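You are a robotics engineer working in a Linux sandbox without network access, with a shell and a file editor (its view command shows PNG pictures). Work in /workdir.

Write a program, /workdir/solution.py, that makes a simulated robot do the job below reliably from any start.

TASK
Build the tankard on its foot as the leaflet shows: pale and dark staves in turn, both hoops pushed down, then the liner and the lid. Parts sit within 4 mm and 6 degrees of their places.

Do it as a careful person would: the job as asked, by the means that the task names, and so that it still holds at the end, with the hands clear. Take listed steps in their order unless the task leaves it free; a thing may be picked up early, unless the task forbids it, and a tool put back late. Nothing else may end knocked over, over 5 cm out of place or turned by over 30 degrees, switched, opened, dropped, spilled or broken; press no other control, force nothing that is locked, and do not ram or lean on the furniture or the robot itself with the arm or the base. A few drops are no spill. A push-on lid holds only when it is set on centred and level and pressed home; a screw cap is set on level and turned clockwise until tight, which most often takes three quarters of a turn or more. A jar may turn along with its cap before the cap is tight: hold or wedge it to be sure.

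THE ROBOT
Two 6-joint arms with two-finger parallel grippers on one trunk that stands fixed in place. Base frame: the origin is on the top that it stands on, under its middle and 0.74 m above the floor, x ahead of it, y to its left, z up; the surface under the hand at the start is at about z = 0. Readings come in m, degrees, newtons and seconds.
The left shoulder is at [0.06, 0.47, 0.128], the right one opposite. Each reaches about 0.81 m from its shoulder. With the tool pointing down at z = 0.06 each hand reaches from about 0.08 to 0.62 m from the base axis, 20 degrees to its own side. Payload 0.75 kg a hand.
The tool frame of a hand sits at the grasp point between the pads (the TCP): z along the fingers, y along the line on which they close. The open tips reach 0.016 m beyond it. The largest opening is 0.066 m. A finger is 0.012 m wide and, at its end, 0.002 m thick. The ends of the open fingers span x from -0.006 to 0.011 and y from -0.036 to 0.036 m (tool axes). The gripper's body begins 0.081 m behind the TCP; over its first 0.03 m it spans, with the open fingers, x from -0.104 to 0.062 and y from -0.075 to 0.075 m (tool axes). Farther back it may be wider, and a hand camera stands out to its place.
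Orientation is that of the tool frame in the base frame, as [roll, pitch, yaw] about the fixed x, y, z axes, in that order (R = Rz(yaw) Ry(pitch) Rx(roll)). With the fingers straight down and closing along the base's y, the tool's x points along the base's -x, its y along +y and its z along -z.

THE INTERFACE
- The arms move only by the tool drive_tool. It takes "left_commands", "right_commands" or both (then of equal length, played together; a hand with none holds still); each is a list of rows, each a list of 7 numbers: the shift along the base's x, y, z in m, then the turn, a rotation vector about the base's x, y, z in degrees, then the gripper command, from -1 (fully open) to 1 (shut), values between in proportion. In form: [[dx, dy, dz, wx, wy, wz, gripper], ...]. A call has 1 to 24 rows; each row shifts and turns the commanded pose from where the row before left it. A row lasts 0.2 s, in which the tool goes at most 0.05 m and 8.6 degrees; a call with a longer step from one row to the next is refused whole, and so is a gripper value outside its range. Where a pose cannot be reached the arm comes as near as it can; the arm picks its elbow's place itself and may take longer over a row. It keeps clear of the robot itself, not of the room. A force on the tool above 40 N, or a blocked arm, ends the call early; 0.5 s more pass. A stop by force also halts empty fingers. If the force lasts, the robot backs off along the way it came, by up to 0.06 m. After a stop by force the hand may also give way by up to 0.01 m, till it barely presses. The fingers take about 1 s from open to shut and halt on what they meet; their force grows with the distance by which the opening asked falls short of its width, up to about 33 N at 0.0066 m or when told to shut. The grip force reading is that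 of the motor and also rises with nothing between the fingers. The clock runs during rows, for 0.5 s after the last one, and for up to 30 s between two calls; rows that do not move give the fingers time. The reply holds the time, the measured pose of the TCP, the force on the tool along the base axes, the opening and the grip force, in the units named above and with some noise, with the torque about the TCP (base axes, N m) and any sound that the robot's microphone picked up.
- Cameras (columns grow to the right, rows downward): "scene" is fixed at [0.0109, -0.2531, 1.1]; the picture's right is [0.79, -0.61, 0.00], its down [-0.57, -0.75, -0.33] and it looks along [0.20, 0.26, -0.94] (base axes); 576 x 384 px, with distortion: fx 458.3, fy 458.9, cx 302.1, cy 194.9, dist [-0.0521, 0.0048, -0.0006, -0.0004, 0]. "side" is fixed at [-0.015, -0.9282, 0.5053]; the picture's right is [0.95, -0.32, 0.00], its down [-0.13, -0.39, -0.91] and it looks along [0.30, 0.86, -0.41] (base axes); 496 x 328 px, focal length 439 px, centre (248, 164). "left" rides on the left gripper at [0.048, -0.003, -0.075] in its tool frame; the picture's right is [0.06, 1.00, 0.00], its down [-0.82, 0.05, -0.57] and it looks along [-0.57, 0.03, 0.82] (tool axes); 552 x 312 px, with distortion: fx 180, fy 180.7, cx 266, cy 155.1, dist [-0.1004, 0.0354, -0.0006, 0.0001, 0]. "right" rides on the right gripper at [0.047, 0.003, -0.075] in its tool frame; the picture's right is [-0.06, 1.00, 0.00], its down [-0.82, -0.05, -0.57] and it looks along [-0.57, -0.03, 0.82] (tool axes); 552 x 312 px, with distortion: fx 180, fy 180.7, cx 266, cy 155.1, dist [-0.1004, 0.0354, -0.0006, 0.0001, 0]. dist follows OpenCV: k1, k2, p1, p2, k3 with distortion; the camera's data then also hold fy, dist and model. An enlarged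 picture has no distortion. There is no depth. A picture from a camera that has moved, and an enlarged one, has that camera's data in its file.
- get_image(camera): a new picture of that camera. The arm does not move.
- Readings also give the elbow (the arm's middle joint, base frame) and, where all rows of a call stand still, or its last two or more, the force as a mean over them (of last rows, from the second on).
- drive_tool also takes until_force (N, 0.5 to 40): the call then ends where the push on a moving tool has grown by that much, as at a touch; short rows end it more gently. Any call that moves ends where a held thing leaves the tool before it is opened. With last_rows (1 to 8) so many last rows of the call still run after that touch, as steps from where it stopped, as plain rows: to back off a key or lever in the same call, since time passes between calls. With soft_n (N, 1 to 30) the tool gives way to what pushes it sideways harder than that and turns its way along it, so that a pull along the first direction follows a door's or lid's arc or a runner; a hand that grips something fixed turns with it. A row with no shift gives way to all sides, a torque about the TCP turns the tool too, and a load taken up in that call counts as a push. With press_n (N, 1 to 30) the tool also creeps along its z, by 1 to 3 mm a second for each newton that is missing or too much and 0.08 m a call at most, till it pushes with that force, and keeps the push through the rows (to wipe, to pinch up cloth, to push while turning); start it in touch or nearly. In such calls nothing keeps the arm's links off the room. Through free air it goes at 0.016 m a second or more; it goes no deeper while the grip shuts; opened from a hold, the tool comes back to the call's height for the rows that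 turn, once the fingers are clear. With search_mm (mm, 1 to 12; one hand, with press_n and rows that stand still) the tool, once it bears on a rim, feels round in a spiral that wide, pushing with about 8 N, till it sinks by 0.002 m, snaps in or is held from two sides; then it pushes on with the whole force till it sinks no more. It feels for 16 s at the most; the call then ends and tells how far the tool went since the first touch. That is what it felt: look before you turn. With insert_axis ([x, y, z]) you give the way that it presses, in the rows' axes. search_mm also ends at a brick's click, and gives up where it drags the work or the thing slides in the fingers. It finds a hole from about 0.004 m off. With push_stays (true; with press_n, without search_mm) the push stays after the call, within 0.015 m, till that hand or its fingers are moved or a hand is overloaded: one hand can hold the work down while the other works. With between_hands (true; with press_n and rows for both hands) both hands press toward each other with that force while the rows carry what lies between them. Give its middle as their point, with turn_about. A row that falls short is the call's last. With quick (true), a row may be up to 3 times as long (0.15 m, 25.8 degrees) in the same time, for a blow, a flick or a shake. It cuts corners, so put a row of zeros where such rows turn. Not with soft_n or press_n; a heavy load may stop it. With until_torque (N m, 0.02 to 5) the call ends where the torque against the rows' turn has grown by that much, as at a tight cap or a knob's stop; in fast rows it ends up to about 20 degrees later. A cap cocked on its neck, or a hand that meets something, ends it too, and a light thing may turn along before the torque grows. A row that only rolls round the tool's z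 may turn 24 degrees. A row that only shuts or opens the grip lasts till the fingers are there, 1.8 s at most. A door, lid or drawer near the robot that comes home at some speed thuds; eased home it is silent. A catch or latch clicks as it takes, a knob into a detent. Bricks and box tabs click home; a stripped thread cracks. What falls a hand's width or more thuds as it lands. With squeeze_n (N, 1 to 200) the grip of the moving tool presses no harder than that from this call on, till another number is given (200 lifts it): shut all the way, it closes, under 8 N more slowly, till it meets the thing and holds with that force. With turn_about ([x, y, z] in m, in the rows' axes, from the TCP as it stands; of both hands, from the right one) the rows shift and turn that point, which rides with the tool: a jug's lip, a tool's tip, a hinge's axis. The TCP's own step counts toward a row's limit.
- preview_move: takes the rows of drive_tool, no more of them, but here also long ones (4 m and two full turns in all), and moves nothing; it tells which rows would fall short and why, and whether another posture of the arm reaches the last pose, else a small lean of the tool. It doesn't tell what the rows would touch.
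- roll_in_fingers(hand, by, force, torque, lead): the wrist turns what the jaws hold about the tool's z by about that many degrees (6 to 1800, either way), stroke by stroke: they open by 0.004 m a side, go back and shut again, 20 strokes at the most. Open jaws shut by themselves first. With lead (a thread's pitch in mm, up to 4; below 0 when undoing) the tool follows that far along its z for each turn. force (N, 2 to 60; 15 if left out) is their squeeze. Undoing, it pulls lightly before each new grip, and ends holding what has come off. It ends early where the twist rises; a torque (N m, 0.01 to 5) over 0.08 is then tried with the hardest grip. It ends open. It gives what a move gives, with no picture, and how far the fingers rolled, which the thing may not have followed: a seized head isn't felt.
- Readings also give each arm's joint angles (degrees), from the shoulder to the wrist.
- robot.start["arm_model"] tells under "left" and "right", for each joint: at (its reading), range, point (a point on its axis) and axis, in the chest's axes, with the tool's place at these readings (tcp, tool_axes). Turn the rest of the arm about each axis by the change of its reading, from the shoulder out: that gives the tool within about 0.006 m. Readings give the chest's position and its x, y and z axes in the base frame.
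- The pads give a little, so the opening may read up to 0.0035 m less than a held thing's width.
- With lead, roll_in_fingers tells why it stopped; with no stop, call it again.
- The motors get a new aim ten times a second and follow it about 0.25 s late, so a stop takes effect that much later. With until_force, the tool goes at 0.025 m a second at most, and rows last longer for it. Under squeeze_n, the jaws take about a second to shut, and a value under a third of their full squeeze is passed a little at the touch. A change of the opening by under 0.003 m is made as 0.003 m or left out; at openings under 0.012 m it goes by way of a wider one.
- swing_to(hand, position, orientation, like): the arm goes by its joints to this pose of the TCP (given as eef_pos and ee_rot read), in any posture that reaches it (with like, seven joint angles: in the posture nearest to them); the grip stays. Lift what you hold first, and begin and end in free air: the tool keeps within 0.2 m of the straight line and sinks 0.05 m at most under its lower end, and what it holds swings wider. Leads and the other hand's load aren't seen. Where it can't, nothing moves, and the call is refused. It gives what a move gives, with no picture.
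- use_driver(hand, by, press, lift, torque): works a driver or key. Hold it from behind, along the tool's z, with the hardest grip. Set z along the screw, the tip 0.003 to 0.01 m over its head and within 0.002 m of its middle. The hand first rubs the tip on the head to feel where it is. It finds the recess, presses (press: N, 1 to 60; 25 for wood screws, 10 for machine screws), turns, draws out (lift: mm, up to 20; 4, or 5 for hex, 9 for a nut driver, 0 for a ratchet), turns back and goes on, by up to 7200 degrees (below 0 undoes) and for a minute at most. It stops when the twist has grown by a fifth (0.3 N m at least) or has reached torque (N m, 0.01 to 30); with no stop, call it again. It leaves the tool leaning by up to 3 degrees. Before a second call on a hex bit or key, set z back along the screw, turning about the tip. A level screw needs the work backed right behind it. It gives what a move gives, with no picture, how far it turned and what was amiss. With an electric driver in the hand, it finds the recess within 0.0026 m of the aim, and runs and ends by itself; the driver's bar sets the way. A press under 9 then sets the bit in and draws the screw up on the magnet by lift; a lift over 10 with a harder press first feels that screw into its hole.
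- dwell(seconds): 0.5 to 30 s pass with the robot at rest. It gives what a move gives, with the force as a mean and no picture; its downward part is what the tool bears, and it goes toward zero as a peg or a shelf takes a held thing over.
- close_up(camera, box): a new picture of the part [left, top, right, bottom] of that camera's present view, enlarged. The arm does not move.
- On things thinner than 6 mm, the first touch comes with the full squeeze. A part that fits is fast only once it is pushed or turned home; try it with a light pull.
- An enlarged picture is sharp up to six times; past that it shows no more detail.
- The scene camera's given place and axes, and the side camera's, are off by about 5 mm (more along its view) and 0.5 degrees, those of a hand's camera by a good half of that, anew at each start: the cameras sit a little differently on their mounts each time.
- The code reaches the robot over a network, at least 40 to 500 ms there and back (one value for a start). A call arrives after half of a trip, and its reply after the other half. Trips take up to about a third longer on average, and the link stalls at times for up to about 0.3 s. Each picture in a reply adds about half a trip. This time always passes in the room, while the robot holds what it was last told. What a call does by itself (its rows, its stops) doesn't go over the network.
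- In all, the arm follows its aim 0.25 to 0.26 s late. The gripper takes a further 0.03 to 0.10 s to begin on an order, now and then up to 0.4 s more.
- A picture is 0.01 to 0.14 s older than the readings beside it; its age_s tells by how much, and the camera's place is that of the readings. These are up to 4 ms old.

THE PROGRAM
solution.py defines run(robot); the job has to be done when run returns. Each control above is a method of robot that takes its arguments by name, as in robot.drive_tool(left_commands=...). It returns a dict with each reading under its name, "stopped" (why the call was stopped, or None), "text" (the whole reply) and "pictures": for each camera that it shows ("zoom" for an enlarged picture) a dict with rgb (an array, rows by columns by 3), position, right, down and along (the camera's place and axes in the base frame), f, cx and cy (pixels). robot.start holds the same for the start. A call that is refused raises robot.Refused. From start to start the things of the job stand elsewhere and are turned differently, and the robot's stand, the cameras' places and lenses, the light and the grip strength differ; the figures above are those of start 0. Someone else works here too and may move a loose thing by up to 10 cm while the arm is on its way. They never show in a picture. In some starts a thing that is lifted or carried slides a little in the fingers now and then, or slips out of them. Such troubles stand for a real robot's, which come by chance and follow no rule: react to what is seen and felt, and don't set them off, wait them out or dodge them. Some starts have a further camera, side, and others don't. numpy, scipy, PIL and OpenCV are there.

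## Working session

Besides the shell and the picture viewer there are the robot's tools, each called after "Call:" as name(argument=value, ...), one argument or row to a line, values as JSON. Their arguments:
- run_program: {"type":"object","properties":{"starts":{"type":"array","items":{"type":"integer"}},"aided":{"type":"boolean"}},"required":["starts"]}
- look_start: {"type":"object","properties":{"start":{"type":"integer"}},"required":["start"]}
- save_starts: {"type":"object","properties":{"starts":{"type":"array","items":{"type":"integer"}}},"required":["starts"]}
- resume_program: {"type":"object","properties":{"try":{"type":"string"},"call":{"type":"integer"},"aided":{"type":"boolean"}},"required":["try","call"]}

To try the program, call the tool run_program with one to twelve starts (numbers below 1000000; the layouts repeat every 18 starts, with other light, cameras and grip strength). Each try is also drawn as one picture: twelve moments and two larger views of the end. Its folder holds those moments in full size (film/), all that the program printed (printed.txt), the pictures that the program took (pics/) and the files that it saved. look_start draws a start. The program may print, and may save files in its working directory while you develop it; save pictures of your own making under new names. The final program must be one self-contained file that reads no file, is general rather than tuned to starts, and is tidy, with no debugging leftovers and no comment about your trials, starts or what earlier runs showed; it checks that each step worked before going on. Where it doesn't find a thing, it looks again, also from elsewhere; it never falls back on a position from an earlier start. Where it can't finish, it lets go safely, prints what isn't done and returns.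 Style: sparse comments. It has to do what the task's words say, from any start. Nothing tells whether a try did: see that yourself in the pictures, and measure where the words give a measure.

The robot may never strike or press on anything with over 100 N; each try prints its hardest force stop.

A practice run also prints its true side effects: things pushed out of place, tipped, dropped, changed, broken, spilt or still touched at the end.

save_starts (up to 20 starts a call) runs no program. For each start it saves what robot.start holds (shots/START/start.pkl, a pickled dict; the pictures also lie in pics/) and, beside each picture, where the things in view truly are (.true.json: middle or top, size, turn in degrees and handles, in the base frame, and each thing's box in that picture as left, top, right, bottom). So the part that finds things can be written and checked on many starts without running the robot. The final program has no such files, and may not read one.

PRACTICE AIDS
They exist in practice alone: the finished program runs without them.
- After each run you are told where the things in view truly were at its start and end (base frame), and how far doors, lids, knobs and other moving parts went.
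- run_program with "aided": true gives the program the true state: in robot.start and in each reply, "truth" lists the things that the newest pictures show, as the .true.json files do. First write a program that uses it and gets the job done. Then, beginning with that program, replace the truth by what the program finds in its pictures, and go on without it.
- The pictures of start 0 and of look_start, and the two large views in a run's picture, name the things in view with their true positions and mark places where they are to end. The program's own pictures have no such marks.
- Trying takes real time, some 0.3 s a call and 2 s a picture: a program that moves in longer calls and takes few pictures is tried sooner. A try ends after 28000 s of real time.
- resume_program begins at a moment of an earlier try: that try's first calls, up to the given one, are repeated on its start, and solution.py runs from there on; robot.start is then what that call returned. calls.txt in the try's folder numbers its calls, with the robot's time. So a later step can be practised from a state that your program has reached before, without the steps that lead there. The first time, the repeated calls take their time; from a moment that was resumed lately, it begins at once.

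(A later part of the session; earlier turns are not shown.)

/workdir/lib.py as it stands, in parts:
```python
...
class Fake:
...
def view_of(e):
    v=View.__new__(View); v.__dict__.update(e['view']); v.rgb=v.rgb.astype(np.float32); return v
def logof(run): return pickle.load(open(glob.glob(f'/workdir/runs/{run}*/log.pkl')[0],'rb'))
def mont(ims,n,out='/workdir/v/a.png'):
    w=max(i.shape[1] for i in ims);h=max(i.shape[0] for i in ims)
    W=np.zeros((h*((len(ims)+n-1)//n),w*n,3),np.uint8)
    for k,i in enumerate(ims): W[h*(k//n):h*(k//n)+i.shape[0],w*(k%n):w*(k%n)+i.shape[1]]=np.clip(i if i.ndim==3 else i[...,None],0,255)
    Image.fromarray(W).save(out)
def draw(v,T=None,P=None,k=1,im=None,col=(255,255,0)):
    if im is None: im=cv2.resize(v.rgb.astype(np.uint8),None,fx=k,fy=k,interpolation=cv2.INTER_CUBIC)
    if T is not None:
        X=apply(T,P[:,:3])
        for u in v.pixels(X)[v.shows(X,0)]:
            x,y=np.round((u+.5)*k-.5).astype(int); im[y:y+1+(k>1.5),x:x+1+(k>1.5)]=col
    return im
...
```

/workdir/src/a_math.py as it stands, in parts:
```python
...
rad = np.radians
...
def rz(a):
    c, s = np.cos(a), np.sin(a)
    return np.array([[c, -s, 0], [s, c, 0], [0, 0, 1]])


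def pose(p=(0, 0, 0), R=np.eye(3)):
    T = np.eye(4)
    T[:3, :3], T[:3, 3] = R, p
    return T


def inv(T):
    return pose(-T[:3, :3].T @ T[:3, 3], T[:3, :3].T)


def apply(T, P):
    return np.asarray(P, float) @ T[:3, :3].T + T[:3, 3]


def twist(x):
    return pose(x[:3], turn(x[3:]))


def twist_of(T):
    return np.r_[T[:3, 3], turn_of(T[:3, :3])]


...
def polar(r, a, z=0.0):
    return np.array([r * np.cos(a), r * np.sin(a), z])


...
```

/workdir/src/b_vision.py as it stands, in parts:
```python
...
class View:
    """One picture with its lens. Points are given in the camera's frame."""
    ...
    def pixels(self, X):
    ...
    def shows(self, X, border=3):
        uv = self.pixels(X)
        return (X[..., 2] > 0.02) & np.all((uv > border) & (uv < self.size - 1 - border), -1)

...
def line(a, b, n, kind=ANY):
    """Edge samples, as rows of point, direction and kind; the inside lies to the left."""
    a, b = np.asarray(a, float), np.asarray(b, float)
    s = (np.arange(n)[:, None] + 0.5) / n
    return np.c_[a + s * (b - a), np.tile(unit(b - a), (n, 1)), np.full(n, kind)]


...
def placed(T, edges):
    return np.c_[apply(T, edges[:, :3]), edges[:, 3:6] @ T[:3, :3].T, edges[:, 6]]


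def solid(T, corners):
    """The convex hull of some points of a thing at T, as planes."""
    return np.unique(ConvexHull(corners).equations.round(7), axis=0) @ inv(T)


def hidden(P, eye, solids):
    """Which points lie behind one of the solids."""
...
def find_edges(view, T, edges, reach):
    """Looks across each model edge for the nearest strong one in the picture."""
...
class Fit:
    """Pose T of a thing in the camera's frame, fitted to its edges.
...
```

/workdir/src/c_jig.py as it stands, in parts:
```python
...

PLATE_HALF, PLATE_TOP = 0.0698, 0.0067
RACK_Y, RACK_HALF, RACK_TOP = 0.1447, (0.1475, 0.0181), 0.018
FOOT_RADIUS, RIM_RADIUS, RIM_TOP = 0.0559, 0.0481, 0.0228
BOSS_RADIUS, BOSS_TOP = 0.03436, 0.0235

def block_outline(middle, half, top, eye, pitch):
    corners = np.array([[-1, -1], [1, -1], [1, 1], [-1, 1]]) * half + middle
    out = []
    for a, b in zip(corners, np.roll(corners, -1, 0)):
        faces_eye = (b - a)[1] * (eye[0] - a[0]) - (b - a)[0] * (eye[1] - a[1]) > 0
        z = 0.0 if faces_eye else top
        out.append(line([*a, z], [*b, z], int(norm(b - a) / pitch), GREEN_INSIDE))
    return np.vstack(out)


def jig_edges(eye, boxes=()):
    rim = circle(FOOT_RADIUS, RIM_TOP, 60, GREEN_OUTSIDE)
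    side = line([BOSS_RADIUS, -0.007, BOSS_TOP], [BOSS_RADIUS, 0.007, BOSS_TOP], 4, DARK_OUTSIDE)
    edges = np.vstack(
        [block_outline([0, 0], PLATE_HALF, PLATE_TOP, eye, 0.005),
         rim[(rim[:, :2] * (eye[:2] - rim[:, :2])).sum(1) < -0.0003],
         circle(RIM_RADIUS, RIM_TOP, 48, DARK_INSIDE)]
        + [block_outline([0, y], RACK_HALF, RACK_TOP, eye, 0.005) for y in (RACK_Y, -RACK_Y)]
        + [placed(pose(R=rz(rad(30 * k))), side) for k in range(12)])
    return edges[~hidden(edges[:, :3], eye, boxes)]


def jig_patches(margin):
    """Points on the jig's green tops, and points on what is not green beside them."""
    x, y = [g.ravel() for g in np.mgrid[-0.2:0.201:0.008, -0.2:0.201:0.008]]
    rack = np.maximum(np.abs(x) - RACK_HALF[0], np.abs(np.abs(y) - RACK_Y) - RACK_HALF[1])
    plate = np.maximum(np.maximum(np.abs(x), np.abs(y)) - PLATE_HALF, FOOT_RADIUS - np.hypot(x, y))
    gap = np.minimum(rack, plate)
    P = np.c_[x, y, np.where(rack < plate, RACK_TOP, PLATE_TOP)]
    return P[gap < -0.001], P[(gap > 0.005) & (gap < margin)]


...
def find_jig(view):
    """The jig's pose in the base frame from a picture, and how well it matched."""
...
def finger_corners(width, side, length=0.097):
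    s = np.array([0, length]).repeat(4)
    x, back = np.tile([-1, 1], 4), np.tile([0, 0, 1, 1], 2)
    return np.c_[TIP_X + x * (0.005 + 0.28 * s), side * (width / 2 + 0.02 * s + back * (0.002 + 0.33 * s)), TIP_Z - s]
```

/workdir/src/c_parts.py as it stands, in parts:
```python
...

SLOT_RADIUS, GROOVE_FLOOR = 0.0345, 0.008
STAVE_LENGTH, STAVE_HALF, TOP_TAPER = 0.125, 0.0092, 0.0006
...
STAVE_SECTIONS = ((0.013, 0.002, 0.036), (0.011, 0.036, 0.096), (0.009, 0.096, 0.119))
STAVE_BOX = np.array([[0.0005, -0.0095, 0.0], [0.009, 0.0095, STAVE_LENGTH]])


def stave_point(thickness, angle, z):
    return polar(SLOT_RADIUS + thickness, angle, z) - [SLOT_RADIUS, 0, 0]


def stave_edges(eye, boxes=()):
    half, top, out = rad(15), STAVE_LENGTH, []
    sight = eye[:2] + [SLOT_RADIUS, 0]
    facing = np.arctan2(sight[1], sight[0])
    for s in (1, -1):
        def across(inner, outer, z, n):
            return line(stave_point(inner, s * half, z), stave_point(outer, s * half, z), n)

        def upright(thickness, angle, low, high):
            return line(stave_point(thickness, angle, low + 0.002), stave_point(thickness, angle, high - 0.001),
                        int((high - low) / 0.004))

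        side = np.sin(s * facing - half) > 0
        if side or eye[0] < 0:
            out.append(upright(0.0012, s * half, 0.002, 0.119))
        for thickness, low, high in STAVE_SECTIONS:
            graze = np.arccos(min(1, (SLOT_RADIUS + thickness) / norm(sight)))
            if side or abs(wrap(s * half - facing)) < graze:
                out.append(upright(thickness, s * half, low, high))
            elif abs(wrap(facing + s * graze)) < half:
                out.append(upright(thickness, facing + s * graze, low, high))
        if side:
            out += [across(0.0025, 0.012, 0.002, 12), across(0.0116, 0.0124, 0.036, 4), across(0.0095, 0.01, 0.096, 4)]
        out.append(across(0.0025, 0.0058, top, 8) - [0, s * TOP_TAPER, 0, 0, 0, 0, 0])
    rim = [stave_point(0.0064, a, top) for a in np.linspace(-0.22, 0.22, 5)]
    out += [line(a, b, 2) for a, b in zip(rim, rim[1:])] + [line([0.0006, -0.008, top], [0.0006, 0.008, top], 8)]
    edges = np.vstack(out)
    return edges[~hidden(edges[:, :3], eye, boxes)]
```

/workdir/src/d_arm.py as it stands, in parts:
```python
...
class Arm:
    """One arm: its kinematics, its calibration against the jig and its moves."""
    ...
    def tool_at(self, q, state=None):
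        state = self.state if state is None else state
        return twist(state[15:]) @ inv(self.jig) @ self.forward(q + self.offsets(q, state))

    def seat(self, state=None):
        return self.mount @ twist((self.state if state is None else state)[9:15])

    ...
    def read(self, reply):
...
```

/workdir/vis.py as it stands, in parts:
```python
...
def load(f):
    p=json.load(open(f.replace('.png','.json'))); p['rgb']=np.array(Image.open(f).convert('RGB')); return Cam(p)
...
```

View /workdir/v/a.png

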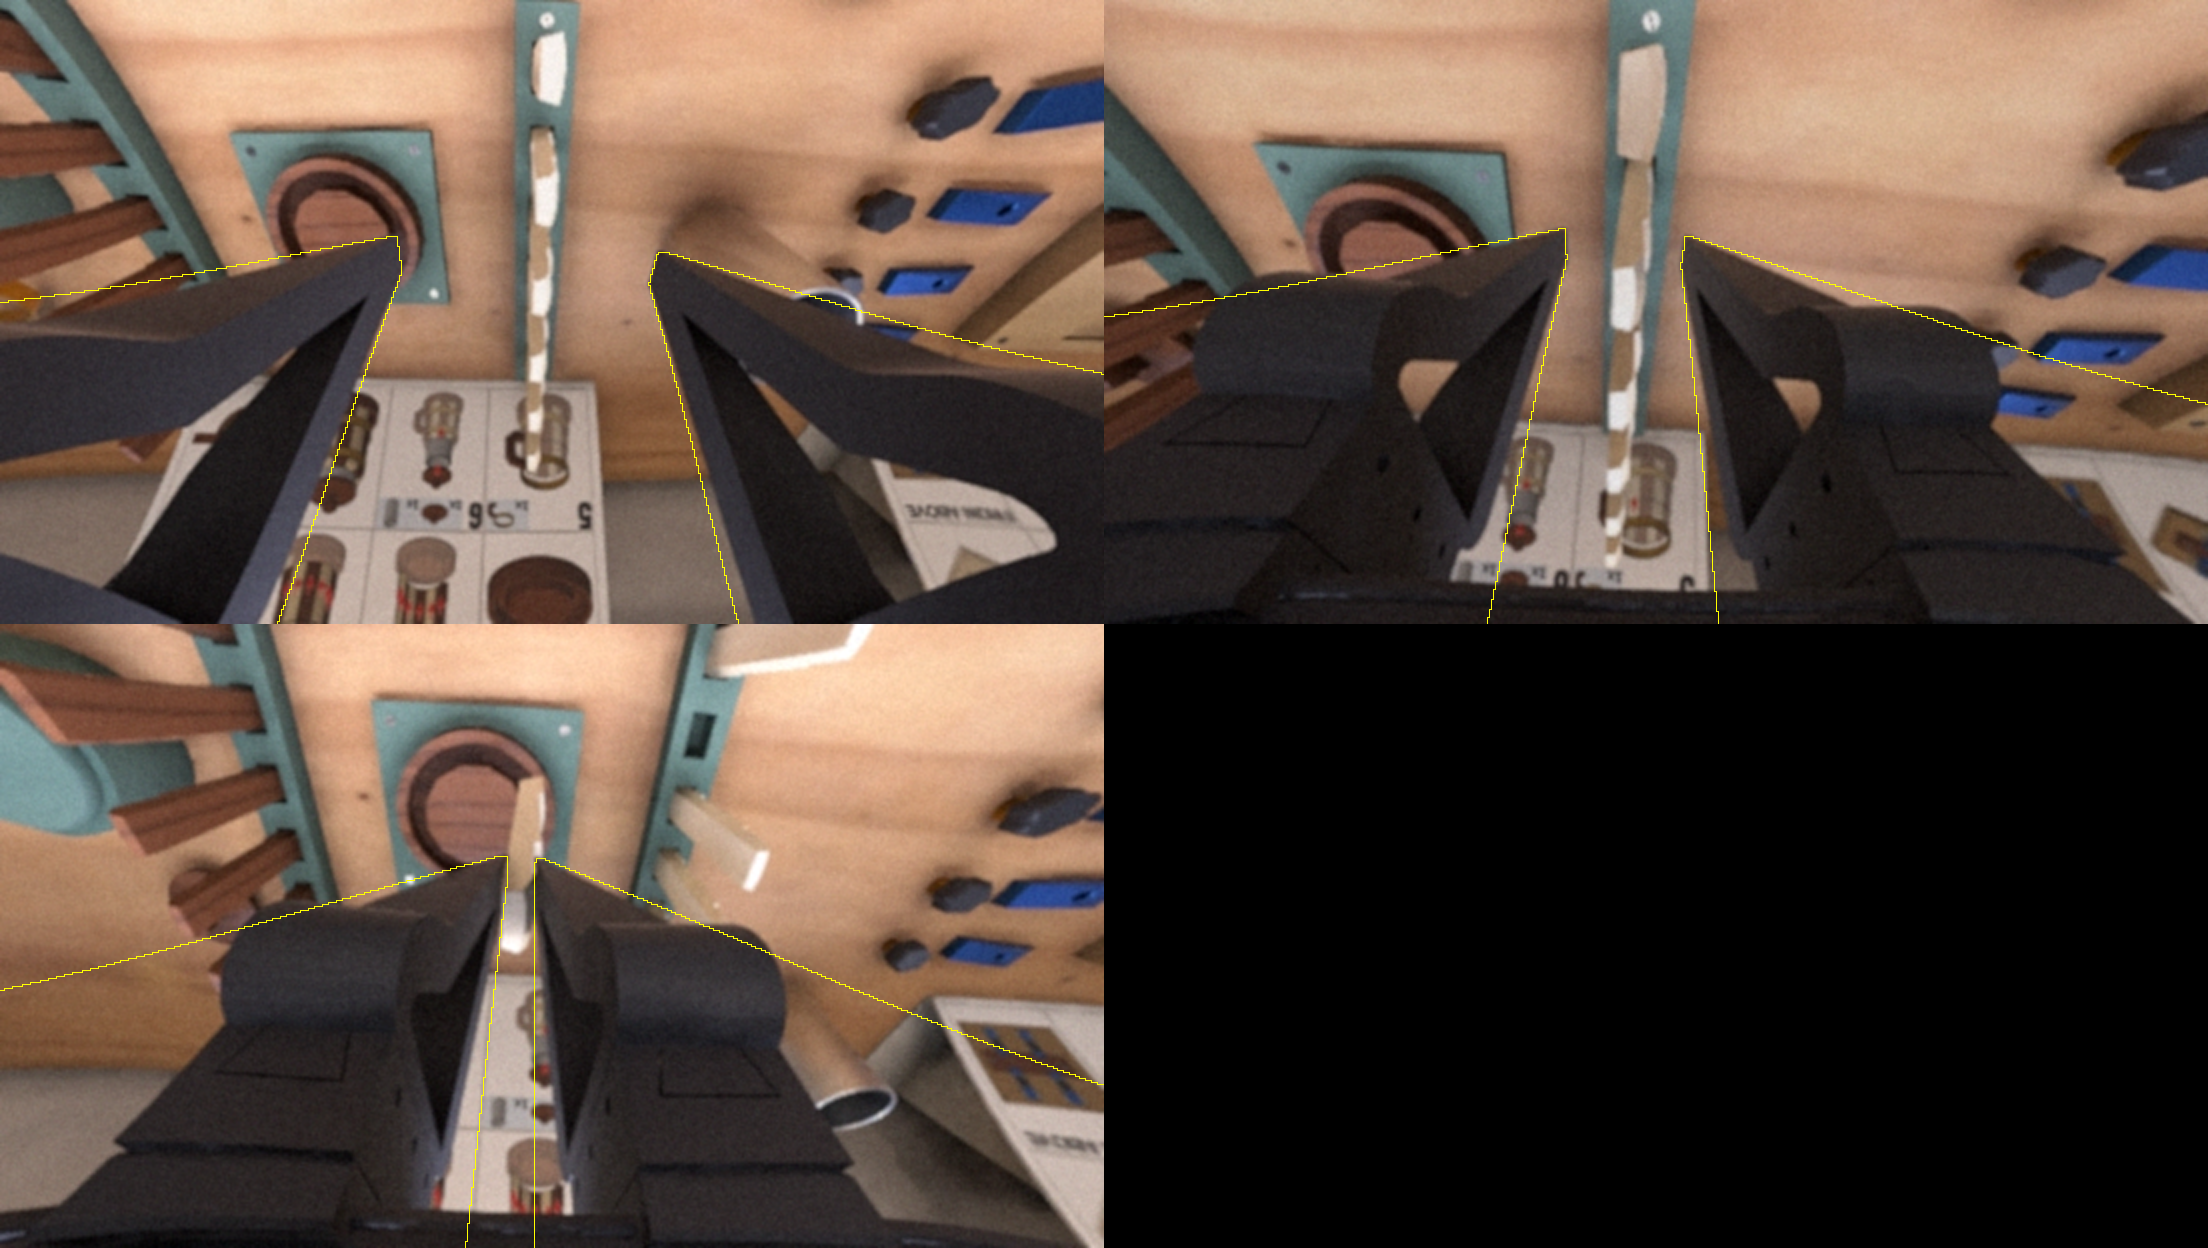

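```bash
cd /workdir; python3 - <<'E'
s=open('src/c_parts.py').read()
s=s.replace("STAVE_BOX = np.array([[0.0005, -0.0095, 0.0], [0.009, 0.0095, STAVE_LENGTH]])\n","")
s=s.replace("def stave_edges(eye, boxes=()):","""STAVE_CORE = np.array([stave_point(t, a, z) for a in (-0.25, 0.25) for t, z in
                       ((0.0015, 0), (0.012, 0), (0.0085, 0.118), (0.006, 0.1247), (0.002, 0.1247))])


def rack_place(side, k):
    return pose([(k - 2.5) * 0.045, side * RACK_STAVE[0], RACK_STAVE[1]], rz(side * np.pi / 2))


def slot_place(angle):
    return pose(polar(SLOT_RADIUS, rad(angle), GROOVE_FLOOR), rz(rad(angle)))


def stave_edges(eye):""")
s=s.replace("    edges = np.vstack(out)\n    return edges[~hidden(edges[:, :3], eye, boxes)]\n","    return np.vstack(out)\n")
s=s.replace("SLOT_RADIUS, GROOVE_FLOOR = 0.0345, 0.008","SLOT_RADIUS, GROOVE_FLOOR, RACK_STAVE = 0.0345, 0.008, (0.138, 0.004)")
open('src/c_parts.py','w').write(s)
E
cat > ba2.py <<'E'
import lib
from lib import *
from scipy.optimize import least_squares
from scipy.sparse import lil_matrix
L=logof('011'); N=[(L[i],L[i+1]) for i in range(0,len(L),2)]
names='PLATE_HALF PLATE_TOP RACK_Y RH0 RH1 RACK_TOP FOOT_RADIUS RIM_RADIUS RIM_TOP BOSS_RADIUS BOSS_TOP RS0 RS1'.split()
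p=np.array([PLATE_HALF,PLATE_TOP,RACK_Y,*RACK_HALF,RACK_TOP,FOOT_RADIUS,RIM_RADIUS,RIM_TOP,BOSS_RADIUS,BOSS_TOP,*RACK_STAVE])
def setp(p):
    for n,v in zip(names,p): setattr(lib,n,v)
    lib.RACK_HALF=(p[3],p[4]); lib.RACK_STAVE=(p[11],p[12])
def model(eye):
    E=[jig_edges(eye)]
    for s in (1,-1):
        for k in range(6):
            S=rack_place(s,k); E.append(placed(S,stave_edges(apply(inv(S),eye))[::2]))
    return np.vstack(E)
cams=[e['cam'] for e,_ in N]; V=[(view_of(a),view_of(b)) for a,b in N]
for it,reach in enumerate((3,2,1.5)):
    obs=[]
    for k,(e,_) in enumerate(N):
        setp(p); eye=cams[k][:3,3]; E=model(eye); D=[]
        for j in range(len(p)):
            q=p.copy(); q[j]+=1e-6; setp(q); D.append((model(eye)-E)[:,:3]*1e3)
        setp(p); D=np.stack(D,2)
        tool=cams[k]@inv(e['arm']['mount']@twist(e['arm']['state'][9:15]))
        sol=[solid(tool,finger_corners(.066,s)) for s in (1,-1)]+[solid(rack_place(s,i),STAVE_CORE) for s in (1,-1) for i in range(6)]
        vis=~hidden(E[:,:3],eye,sol)&(E[:,2]>0.019)|(~hidden(E[:,:3],eye,sol)&(E[:,6]>0))
        for v,w in zip(V[k],(1,1.5)):
            idx=np.nonzero(vis&v.shows(apply(inv(cams[k]),E[:,:3])))[0]
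            uv,ac,ok=find_edges(v,inv(cams[k]),E[idx],reach*w); obs.append((k,v,E[idx[ok]],D[idx[ok]],uv[ok],ac[ok]))
    n=len(p)
    def res(x):
        return np.concatenate([((v.pixels(apply(inv(cams[k]@twist(x[n+6*k:n+6*k+6]*1e-3)),E[:,:3]+D@x[:n]))-uv)*ac).sum(1) for k,v,E,D,uv,ac in obs]+[x[:n]*.3])
    m=sum(len(o[2]) for o in obs); sp=lil_matrix((m+n,n+6*len(N))); sp[:,:n]=1; i=0
    for o in obs: sp[i:i+len(o[2]),n+6*o[0]:n+6*o[0]+6]=1; i+=len(o[2])
    x=np.zeros(n+6*len(N))
    from scipy.optimize._numdiff import approx_derivative
    J=approx_derivative(res,x,abs_step=1e-3,sparsity=sp.tocsr()).toarray()
    for _ in range(12):
        r=res(x); w=1/(1+(r/.4)**2)**2; w[-n:]=1; x-=np.linalg.solve(J.T@(J*w[:,None]),J.T@(w*r))
    p=p+x[:n]*1e-3; cams=[c@twist(x[n+6*k:n+6*k+6]*1e-3) for k,c in enumerate(cams)]
    print(dict(zip(names,np.round(p*1e3,2).tolist())),np.median(np.abs(r)),m)
for k,(e,_) in enumerate(N): print(k,twist_of(inv(e['cam'])@cams[k])*[1e3,1e3,1e3,57,57,57])
pickle.dump(cams,open('ba2.pkl','wb'))
for side in ('left','right'):
    a=Arm(Fake(0),side); I=[k for k,(e,_) in enumerate(N) if e['side']==side]; a.jig=N[I[0]][0]['arm']['jig']; sd=np.sqrt(np.diag(a.cov))
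    f=lambda x: np.concatenate([twist_of(inv(cams[k])@a.tool_at(N[k][0]['q'],x*sd)@a.seat(x*sd))*np.r_[[1e3]*3,[200]*3]/.2 for k in I]+[x])
    s=least_squares(f,N[I[-1]][0]['arm']['state']/sd); print(side,(s.fun[:6*len(I)].reshape(-1,6)*.2).std(0),s.x)
E
time python3 ba2.py
```

```text
Traceback (most recent call last):
  File "/workdir/ba2.py", line 23, in <module>
    q=p.copy(); q[j]+=1e-6; setp(q); D.append((model(eye)-E)[:,:3]*1e3)
                                               ~~~~~~~~~~^~
ValueError: operands could not be broadcast together with shapes (1440,7) (1436,7) 

real	0m0.971s
user	0m0.805s
sys	0m0.246s
```

```bash
cd /workdir; sed -i 's/int(norm(b - a) \/ pitch), GREEN_INSIDE/round(norm(b - a) \/ pitch), GREEN_INSIDE/' src/c_jig.py; time python3 ba2.py
```

```text
{'PLATE_HALF': 69.84, 'PLATE_TOP': 6.77, 'RACK_Y': 145.05, 'RH0': 149.82, 'RH1': 17.9, 'RACK_TOP': 18.49, 'FOOT_RADIUS': 56.22, 'RIM_RADIUS': 48.23, 'RIM_TOP': 22.17, 'BOSS_RADIUS': 34.54, 'BOSS_TOP': 22.97, 'RS0': 138.16, 'RS1': 3.91} 0.2816369324542743 19306
{'PLATE_HALF': 69.77, 'PLATE_TOP': 6.76, 'RACK_Y': 144.91, 'RH0': 149.93, 'RH1': 17.88, 'RACK_TOP': 18.49, 'FOOT_RADIUS': 56.18, 'RIM_RADIUS': 48.2, 'RIM_TOP': 22.12, 'BOSS_RADIUS': 34.52, 'BOSS_TOP': 22.91, 'RS0': 137.68, 'RS1': 3.73} 0.23752675764423267 18078
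{'PLATE_HALF': 69.81, 'PLATE_TOP': 6.76, 'RACK_Y': 145.03, 'RH0': 150.07, 'RH1': 17.9, 'RACK_TOP': 18.46, 'FOOT_RADIUS': 56.22, 'RIM_RADIUS': 48.23, 'RIM_TOP': 22.14, 'BOSS_RADIUS': 34.54, 'BOSS_TOP': 22.94, 'RS0': 137.67, 'RS1': 3.83} 0.22125148493068855 17389
0 [ 2.18 -1.03  0.38 -0.04 -0.34 -0.27]
1 [ 0.75 -2.38 -0.16 -0.39 -0.14 -0.08]
2 [ 1.51 -0.55 -0.41 -0.06 -0.18 -0.22]
3 [ 1.08  0.19  0.68  0.22 -0.14 -0.2 ]
4 [ 1.2   0.5   0.99  0.26 -0.16 -0.18]
5 [-1.2  -1.06  0.42 -0.04  0.2   0.22]
6 [ 0.36 -1.   -0.72 -0.22  0.05 -0.27]
7 [-0.66 -0.61 -1.07 -0.22  0.26 -0.01]
8 [-1.14 -0.77 -0.78 -0.23  0.27  0.06]
9 [ 0.78 -0.31 -0.35 -0.07 -0.16  0.02]
10 [-0.64 -1.37 -0.52 -0.26  0.07  0.16]
11 [ 0.2  -0.75 -0.6  -0.22 -0.03 -0.11]
12 [ 1.5   0.16 -0.6   0.06 -0.29  0.04]
13 [-1.48 -1.29 -0.45 -0.2   0.2   0.2 ]
14 [-0.65 -2.52  0.01 -0.39  0.09  0.06]
15 [-1.43 -2.97 -1.61 -0.47  0.06  0.37]
16 [-0.88 -0.45  0.03  0.03  0.06  0.19]
17 [-1.3  -0.19  0.87  0.12  0.16  0.19]
18 [ 0.92 -0.45  0.48  0.03 -0.18 -0.09]
19 [-0.95 -0.62 -0.73 -0.11  0.07  0.22]
20 [ 0.08 -0.8  -0.93 -0.22 -0.1   0.03]
21 [ 0.34 -0.74 -0.74 -0.19 -0.07 -0.01]
22 [-0.51 -0.33 -0.49 -0.08  0.11 -0.09]
23 [ 0.37 -1.48 -0.46 -0.27 -0.01 -0.16]
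24 [-0.38 -0.44 -0.55 -0.14  0.05  0.11]
25 [-1.32 -0.36 -0.14  0.02  0.19 -0.09]
left [0.38 0.41 0.27 0.29 0.29 0.21] [-0.32  0.26 -0.03  0.07  0.33  0.18  0.17 -0.25 -0.11  0.11 -1.24  2.63  0.75  0.12  0.1   0.18  0.16  0.6  -0.19 -1.16 -0.49]
right [0.36 0.79 0.27 0.54 0.27 0.29] [ 0.03  0.09 -0.22 -0.45  0.21 -0.76  0.18  0.26  0.01 -0.08  1.08 -0.47  0.12  0.21  0.03 -0.53  0.16 -0.67 -0.2  -0.58 -0.46]
real	0m12.043s
user	0m12.711s
sys	0m0.350s
```

```bash
cd /workdir; cat >> ba2.py <<'E'
# residual field by picture position, native pictures
r=res(x*0+np.r_[np.zeros(n),np.zeros(6*len(N))]*0) if False else r
i=0; rows=[]
for (k,v,E,D,uv,ac) in obs:
    rr=r[i:i+len(E)]; i+=len(E); rows.append(np.c_[np.full(len(E),k),np.full(len(E),v.f[0]>200),uv,ac,rr,E])
R=np.vstack(rows)
typ=np.where(R[:,13]==0,np.where(R[:,9]>.125,'top','stave'),np.where(R[:,13]==1,np.where(np.abs(R[:,8])>.1,'rack','plate'),np.where(R[:,13]==2,'foot',np.where(R[:,13]==3,'rim','boss'))))
typ=np.char.add(typ,np.where(R[:,9]<.001,'0',''))
for t in np.unique(typ):
    for z in (0,1):
        m=(typ==t)&(R[:,1]==z); print(t,z,m.sum(),'median',np.round(np.median(R[m,6]),2),'mad',np.round(np.median(np.abs(R[m,6])),2))
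ims=[]
for k in (1,6):
  for z in (0,1):
    v=V[k][z]; im=draw(v,k=2)
    for q in R[(R[:,0]==k)&(R[:,1]==z)]:
        a=(q[2:4]+.5)*2-.5; b=a+q[4:6]*q[6]*12; cv2.line(im,tuple(map(int,a)),tuple(map(int,b)),(255,0,0) if abs(q[6])>.5 else (255,255,0))
    ims.append(im)
mont(ims,2)
E
python3 ba2.py | tail -18
```

```text
boss 0 1069 median -0.1 mad 0.14
boss 1 1077 median 0.01 mad 0.15
foot 0 581 median 0.04 mad 0.14
foot 1 720 median -0.27 mad 0.43
plate 0 1120 median 0.19 mad 0.2
plate 1 1256 median -0.06 mad 0.1
plate0 0 712 median 0.26 mad 0.28
plate0 1 493 median 0.08 mad 0.2
rack 0 1127 median 0.07 mad 0.12
rack 1 384 median -0.09 mad 0.13
rack0 0 986 median 0.05 mad 0.14
rack0 1 633 median -0.04 mad 0.14
rim 0 1036 median -0.08 mad 0.19
rim 1 1045 median -0.02 mad 0.16
stave 0 3109 median -0.01 mad 0.79
stave 1 722 median 0.02 mad 0.73
top 0 1227 median 0.02 mad 0.63
top 1 92 median -0.4 mad 0.56
```

View /workdir/v/a.png

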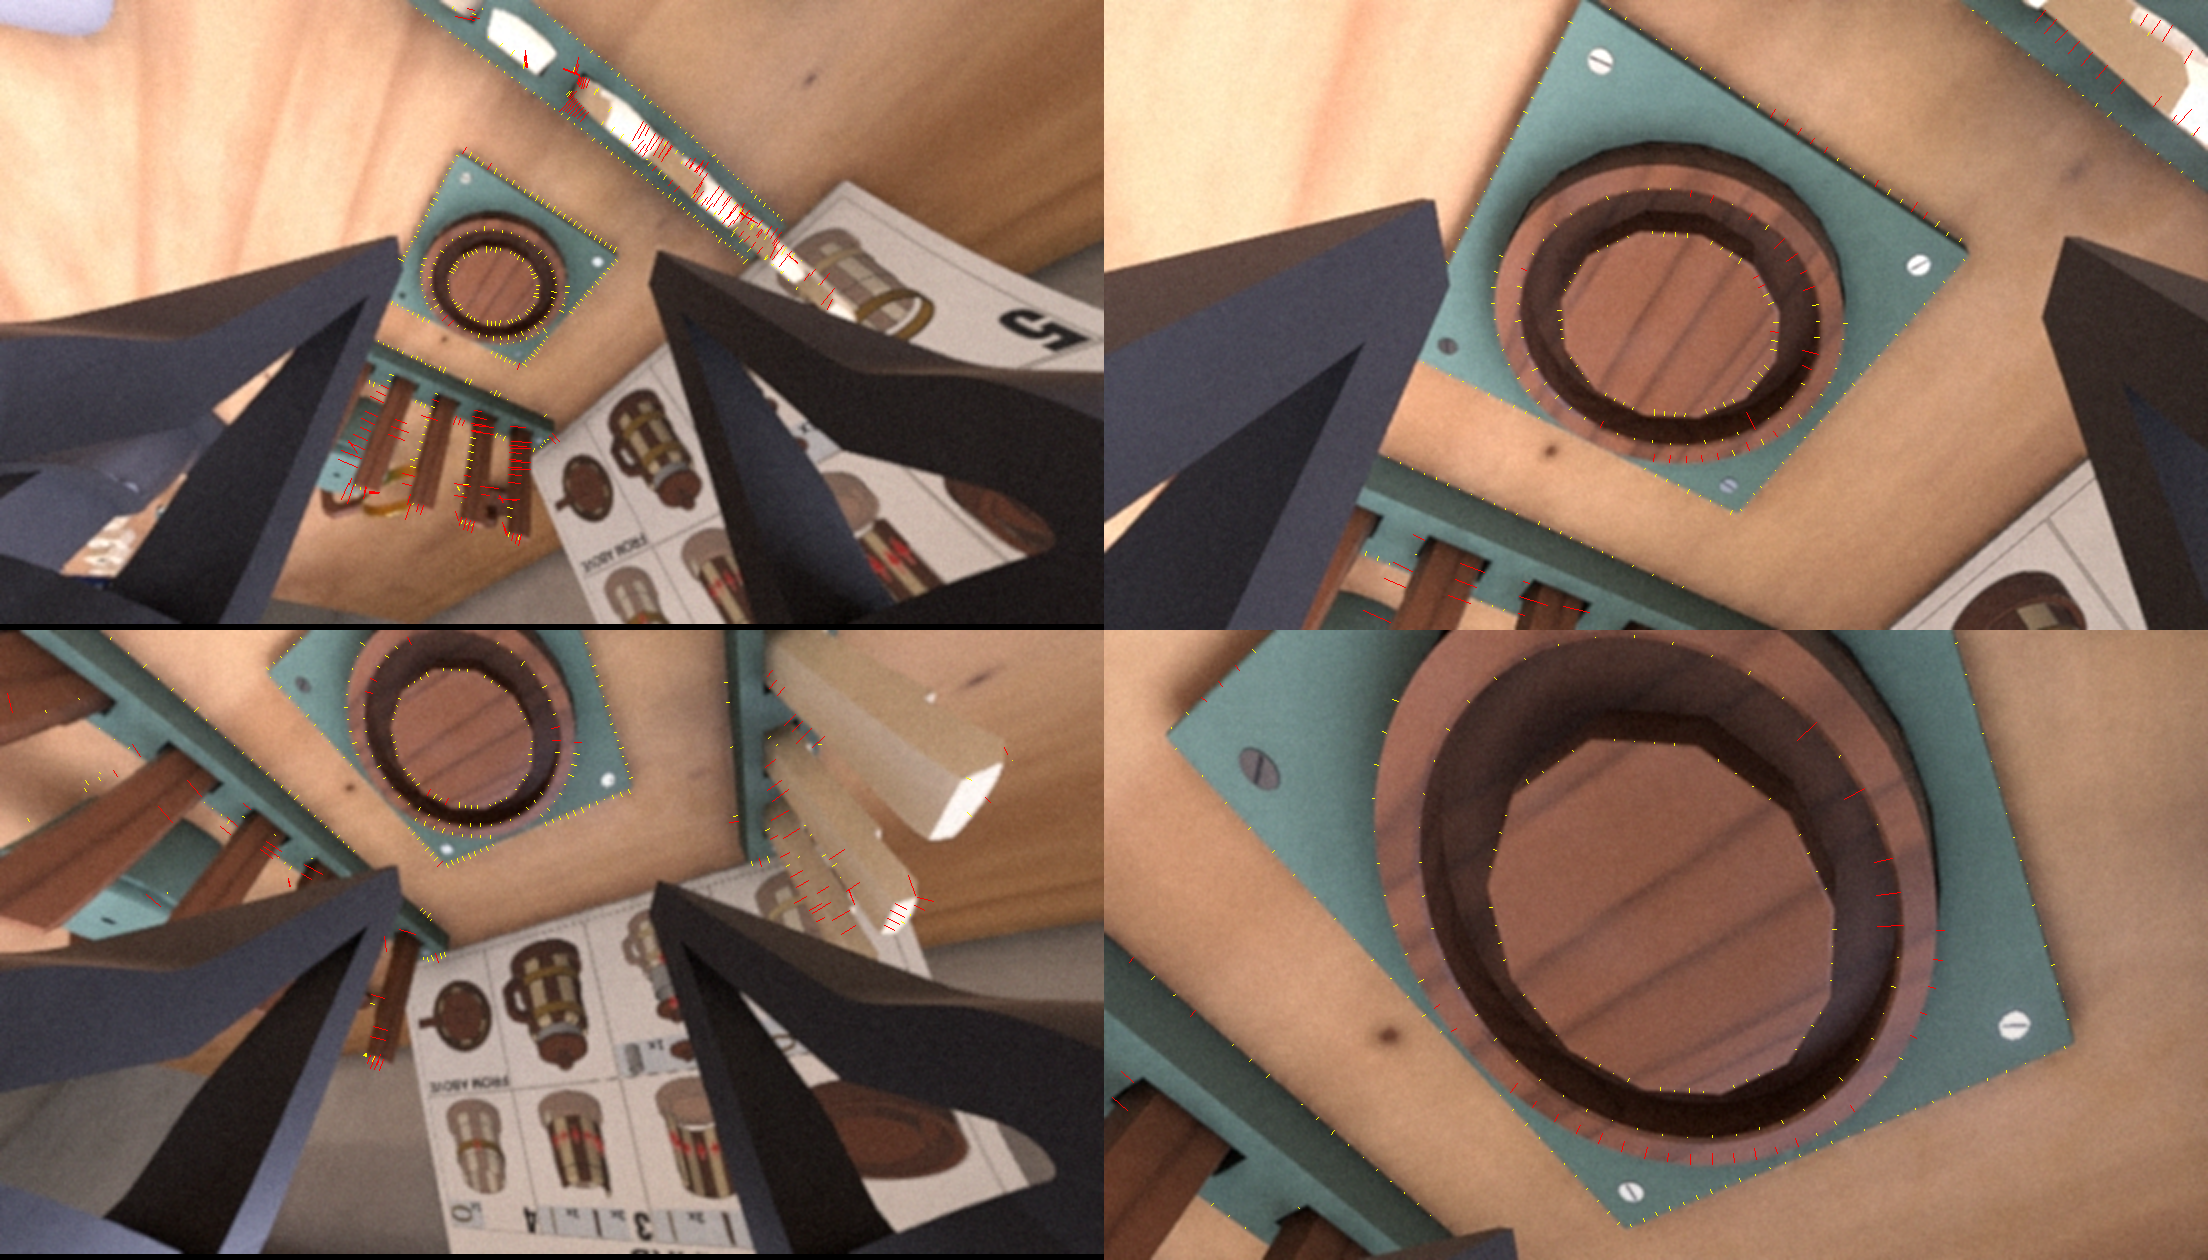

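```bash
cd /workdir; cat > t2.py <<'E'
from lib import *
L=logof('011'); N=[(L[i],L[i+1]) for i in range(0,len(L),2)]
cams=pickle.load(open('ba2.pkl','rb'))
ims=[]
for k in (6,3,12,9):
    v=view_of(N[k][0]); T=inv(cams[k]); im=draw(v,k=2)
    for s in (1,-1):
        for i in range(6):
            S=rack_place(s,i); E=placed(S,stave_edges(apply(inv(S),cams[k][:3,3])))
            draw(v,T,E,k=2,im=im,col=(255,0,0) if s>0 else (0,255,255))
    ims.append(im)
mont(ims,2)
E
python3 t2.py
```

```text
(no output)
```

View /workdir/v/a.png

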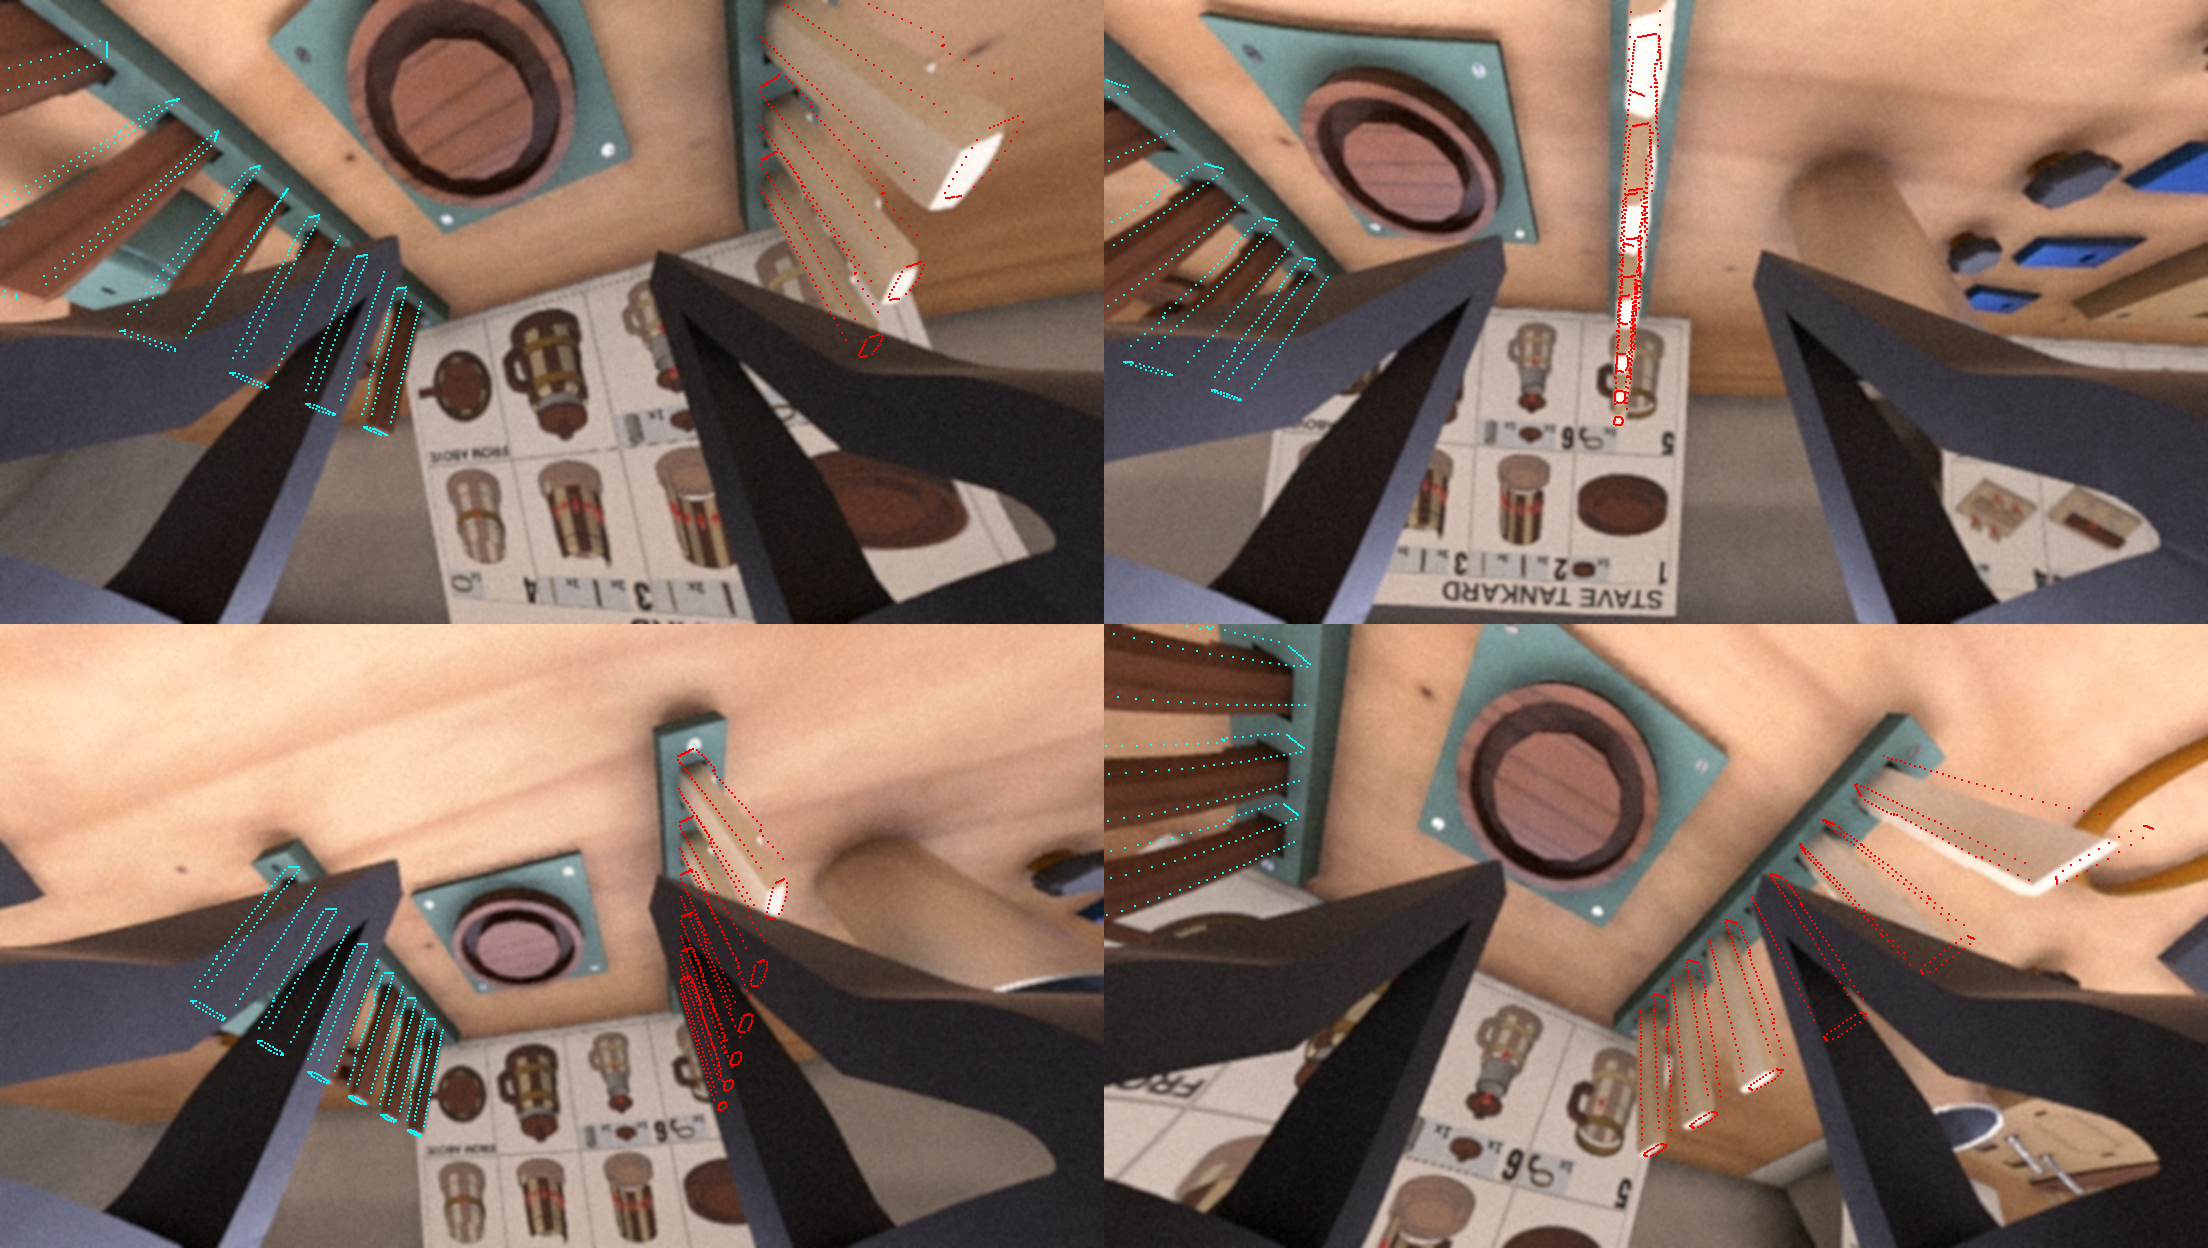

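```bash
cd /workdir; python3 - <<'E'
s=open('src/c_jig.py').read()
s=s.replace("RACK_Y, RACK_HALF, RACK_TOP = 0.1447, (0.1475, 0.0181), 0.018","RACK_X, RACK_Y, RACK_HALF, RACK_TOP = 0.005, 0.145, (0.145, 0.018), 0.018")
s=s.replace("block_outline([0, y], RACK_HALF","block_outline([RACK_X, y], RACK_HALF").replace("np.maximum(np.abs(x) - RACK_HALF[0]","np.maximum(np.abs(x - RACK_X) - RACK_HALF[0]")
open('src/c_jig.py','w').write(s)
s=open('src/c_parts.py').read()
s=s.replace("pose([(k - 2.5) * 0.045,","pose([RACK_X + (k - 2.5) * 0.045,")
open('src/c_parts.py','w').write(s)
s=open('ba2.py').read()
s=s.replace("RS0 RS1'","RS0 RS1 RACK_X'").replace("*RACK_STAVE])","*RACK_STAVE,RACK_X])").replace("cams=[e['cam'] for e,_ in N];","cams=pickle.load(open('ba2.pkl','rb'));")
s=s.replace("for k,(e,_) in enumerate(N): print(k,","for k,(e,_) in list(enumerate(N))[::4]: print(k,")
open('ba2.py','w').write(s)
E
python3 ba2.py
```

```text
{'PLATE_HALF': 69.81, 'PLATE_TOP': 6.83, 'RACK_Y': 145.03, 'RH0': 144.83, 'RH1': 17.89, 'RACK_TOP': 18.51, 'FOOT_RADIUS': 56.22, 'RIM_RADIUS': 48.23, 'RIM_TOP': 22.19, 'BOSS_RADIUS': 34.54, 'BOSS_TOP': 23.0, 'RS0': 138.0, 'RS1': 3.17, 'RACK_X': 4.99} 0.21174838485640246 21586
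{'PLATE_HALF': 69.8, 'PLATE_TOP': 6.79, 'RACK_Y': 144.99, 'RH0': 144.82, 'RH1': 17.87, 'RACK_TOP': 18.51, 'FOOT_RADIUS': 56.21, 'RIM_RADIUS': 48.23, 'RIM_TOP': 22.13, 'BOSS_RADIUS': 34.54, 'BOSS_TOP': 22.93, 'RS0': 137.99, 'RS1': 2.99, 'RACK_X': 4.99} 0.20296490844777804 21335
{'PLATE_HALF': 69.8, 'PLATE_TOP': 6.74, 'RACK_Y': 144.96, 'RH0': 144.81, 'RH1': 17.87, 'RACK_TOP': 18.5, 'FOOT_RADIUS': 56.2, 'RIM_RADIUS': 48.23, 'RIM_TOP': 22.08, 'BOSS_RADIUS': 34.54, 'BOSS_TOP': 22.87, 'RS0': 137.98, 'RS1': 2.84, 'RACK_X': 5.01} 0.20071894558669812 21032
0 [ 2.34 -1.93  0.58 -0.17 -0.38 -0.34]
4 [ 1.64 -0.44  0.98  0.1  -0.23 -0.3 ]
8 [-1.09 -0.87 -0.78 -0.24  0.25  0.07]
12 [ 2.35  0.79  0.22  0.14 -0.42 -0.07]
16 [-0.97 -0.66  0.1  -0.    0.08  0.2 ]
20 [ 0.04 -0.86 -0.82 -0.22 -0.07  0.01]
24 [-0.28 -0.58 -0.5  -0.15  0.03  0.09]
left [0.11 0.16 0.14 0.15 0.14 0.09] [-0.31 -0.04  0.    0.11  0.34  0.23  0.4  -0.04  0.02  0.08 -1.38  2.69  0.6   0.11  0.1   0.15  0.11 -0.63  0.23 -0.43 -0.41]
right [0.19 0.1  0.1  0.13 0.15 0.13] [ 0.03 -0.11 -0.08 -0.51  0.2  -0.79  0.35 -0.26  0.1  -0.03  0.93 -0.39 -0.03  0.08 -0.07 -0.6   0.18 -1.38 -0.61  0.31 -0.5 ]
boss 0 1069 median -0.1 mad 0.14
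boss 1 1078 median 0.01 mad 0.15
foot 0 582 median 0.03 mad 0.13
foot 1 721 median -0.28 mad 0.43
plate 0 1120 median 0.19 mad 0.2
plate 1 1253 median -0.06 mad 0.1
plate0 0 711 median 0.3 mad 0.31
plate0 1 489 median 0.09 mad 0.22
rack 0 1253 median 0.06 mad 0.13
rack 1 414 median -0.1 mad 0.14
rack0 0 985 median 0.06 mad 0.15
rack0 1 644 median -0.03 mad 0.14
rim 0 1036 median -0.08 mad 0.19
rim 1 1045 median -0.01 mad 0.17
stave 0 5386 median -0.01 mad 0.29
stave 1 1261 median 0.01 mad 0.23
top 0 1793 median -0.02 mad 0.37
top 1 192 median 0.06 mad 0.28
```

```bash
cd /workdir
python3 - <<'E'
s=open('src/c_jig.py').read()
a=s.index("PLATE_HALF, PLATE_TOP ="); b=s.index("def block_outline")
s=s[:a]+"""PLATE_HALF, PLATE_TOP = 0.0698, 0.008
RACK_X, RACK_Y, RACK_HALF, RACK_TOP = 0.005, 0.145, (0.1448, 0.0179), 0.0197
FOOT_RADIUS, RIM_RADIUS, RIM_TOP = 0.0562, 0.0482, 0.0233
BOSS_RADIUS, BOSS_TOP = 0.0345, 0.0241


"""+s[b:]
s=s.replace("z = 0.0 if faces_eye else top","z = 0.0012 if faces_eye else top")
s=s.replace("def jig_edges(eye, boxes=()):","def jig_edges(eye):").replace("    edges = np.vstack(\n        [block_outline([0, 0]","    return np.vstack(\n        [block_outline([0, 0]").replace("    return edges[~hidden(edges[:, :3], eye, boxes)]\n","")
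open('src/c_jig.py','w').write(s)
s=open('src/c_parts.py').read()
s=s.replace("0.0345, 0.008, (0.138, 0.004)","0.0348, 0.012, (0.138, 0.004)").replace("upright(0.0012, s * half","upright(0.0012, s * half")
open('src/c_parts.py','w').write(s)
E
cat > t2.py <<'E'
import lib
from lib import *
def model(eye):
    E=[jig_edges(eye)]; S=[rack_place(s,k) for s in (1,-1) for k in range(6)]
    E+=[placed(T,stave_edges(apply(inv(T),eye))[::2]) for T in S]; E=np.vstack(E)
    return E[~hidden(E[:,:3],eye,[solid(T,STAVE_CORE) for T in S])]
for n in range(18):
    v=View(Fake(n).start['pictures']['scene']); J,_=find_jig(v); out=[]
    for rxo in (-.005,0,.005,.01):
        lib.RACK_X=rxo; f=Fit([v],model,inv(v.told)@J,[.01]*3+[rad(1)]*3,(3,2,1.5,1.5)); out.append(f.count)
    lib.RACK_X=.005; print(n,out)
E
python3 t2.py
```

```text
0 [605, 748, 816, 636]
1 [484, 878, 948, 864]
2 [542, 969, 1002, 946]
3 [527, 655, 720, 656]
4 [633, 770, 857, 658]
5 [723, 863, 1003, 845]
6 [729, 686, 986, 862]
7 [461, 779, 844, 821]
8 [607, 801, 951, 853]
9 [635, 840, 914, 825]
10 [482, 834, 862, 786]
11 [433, 945, 970, 946]
12 [697, 826, 881, 682]
13 [619, 772, 1001, 765]
14 [587, 649, 729, 706]
15 [577, 843, 922, 820]
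16 [695, 819, 950, 674]
17 [332, 354, 497, 512]
```

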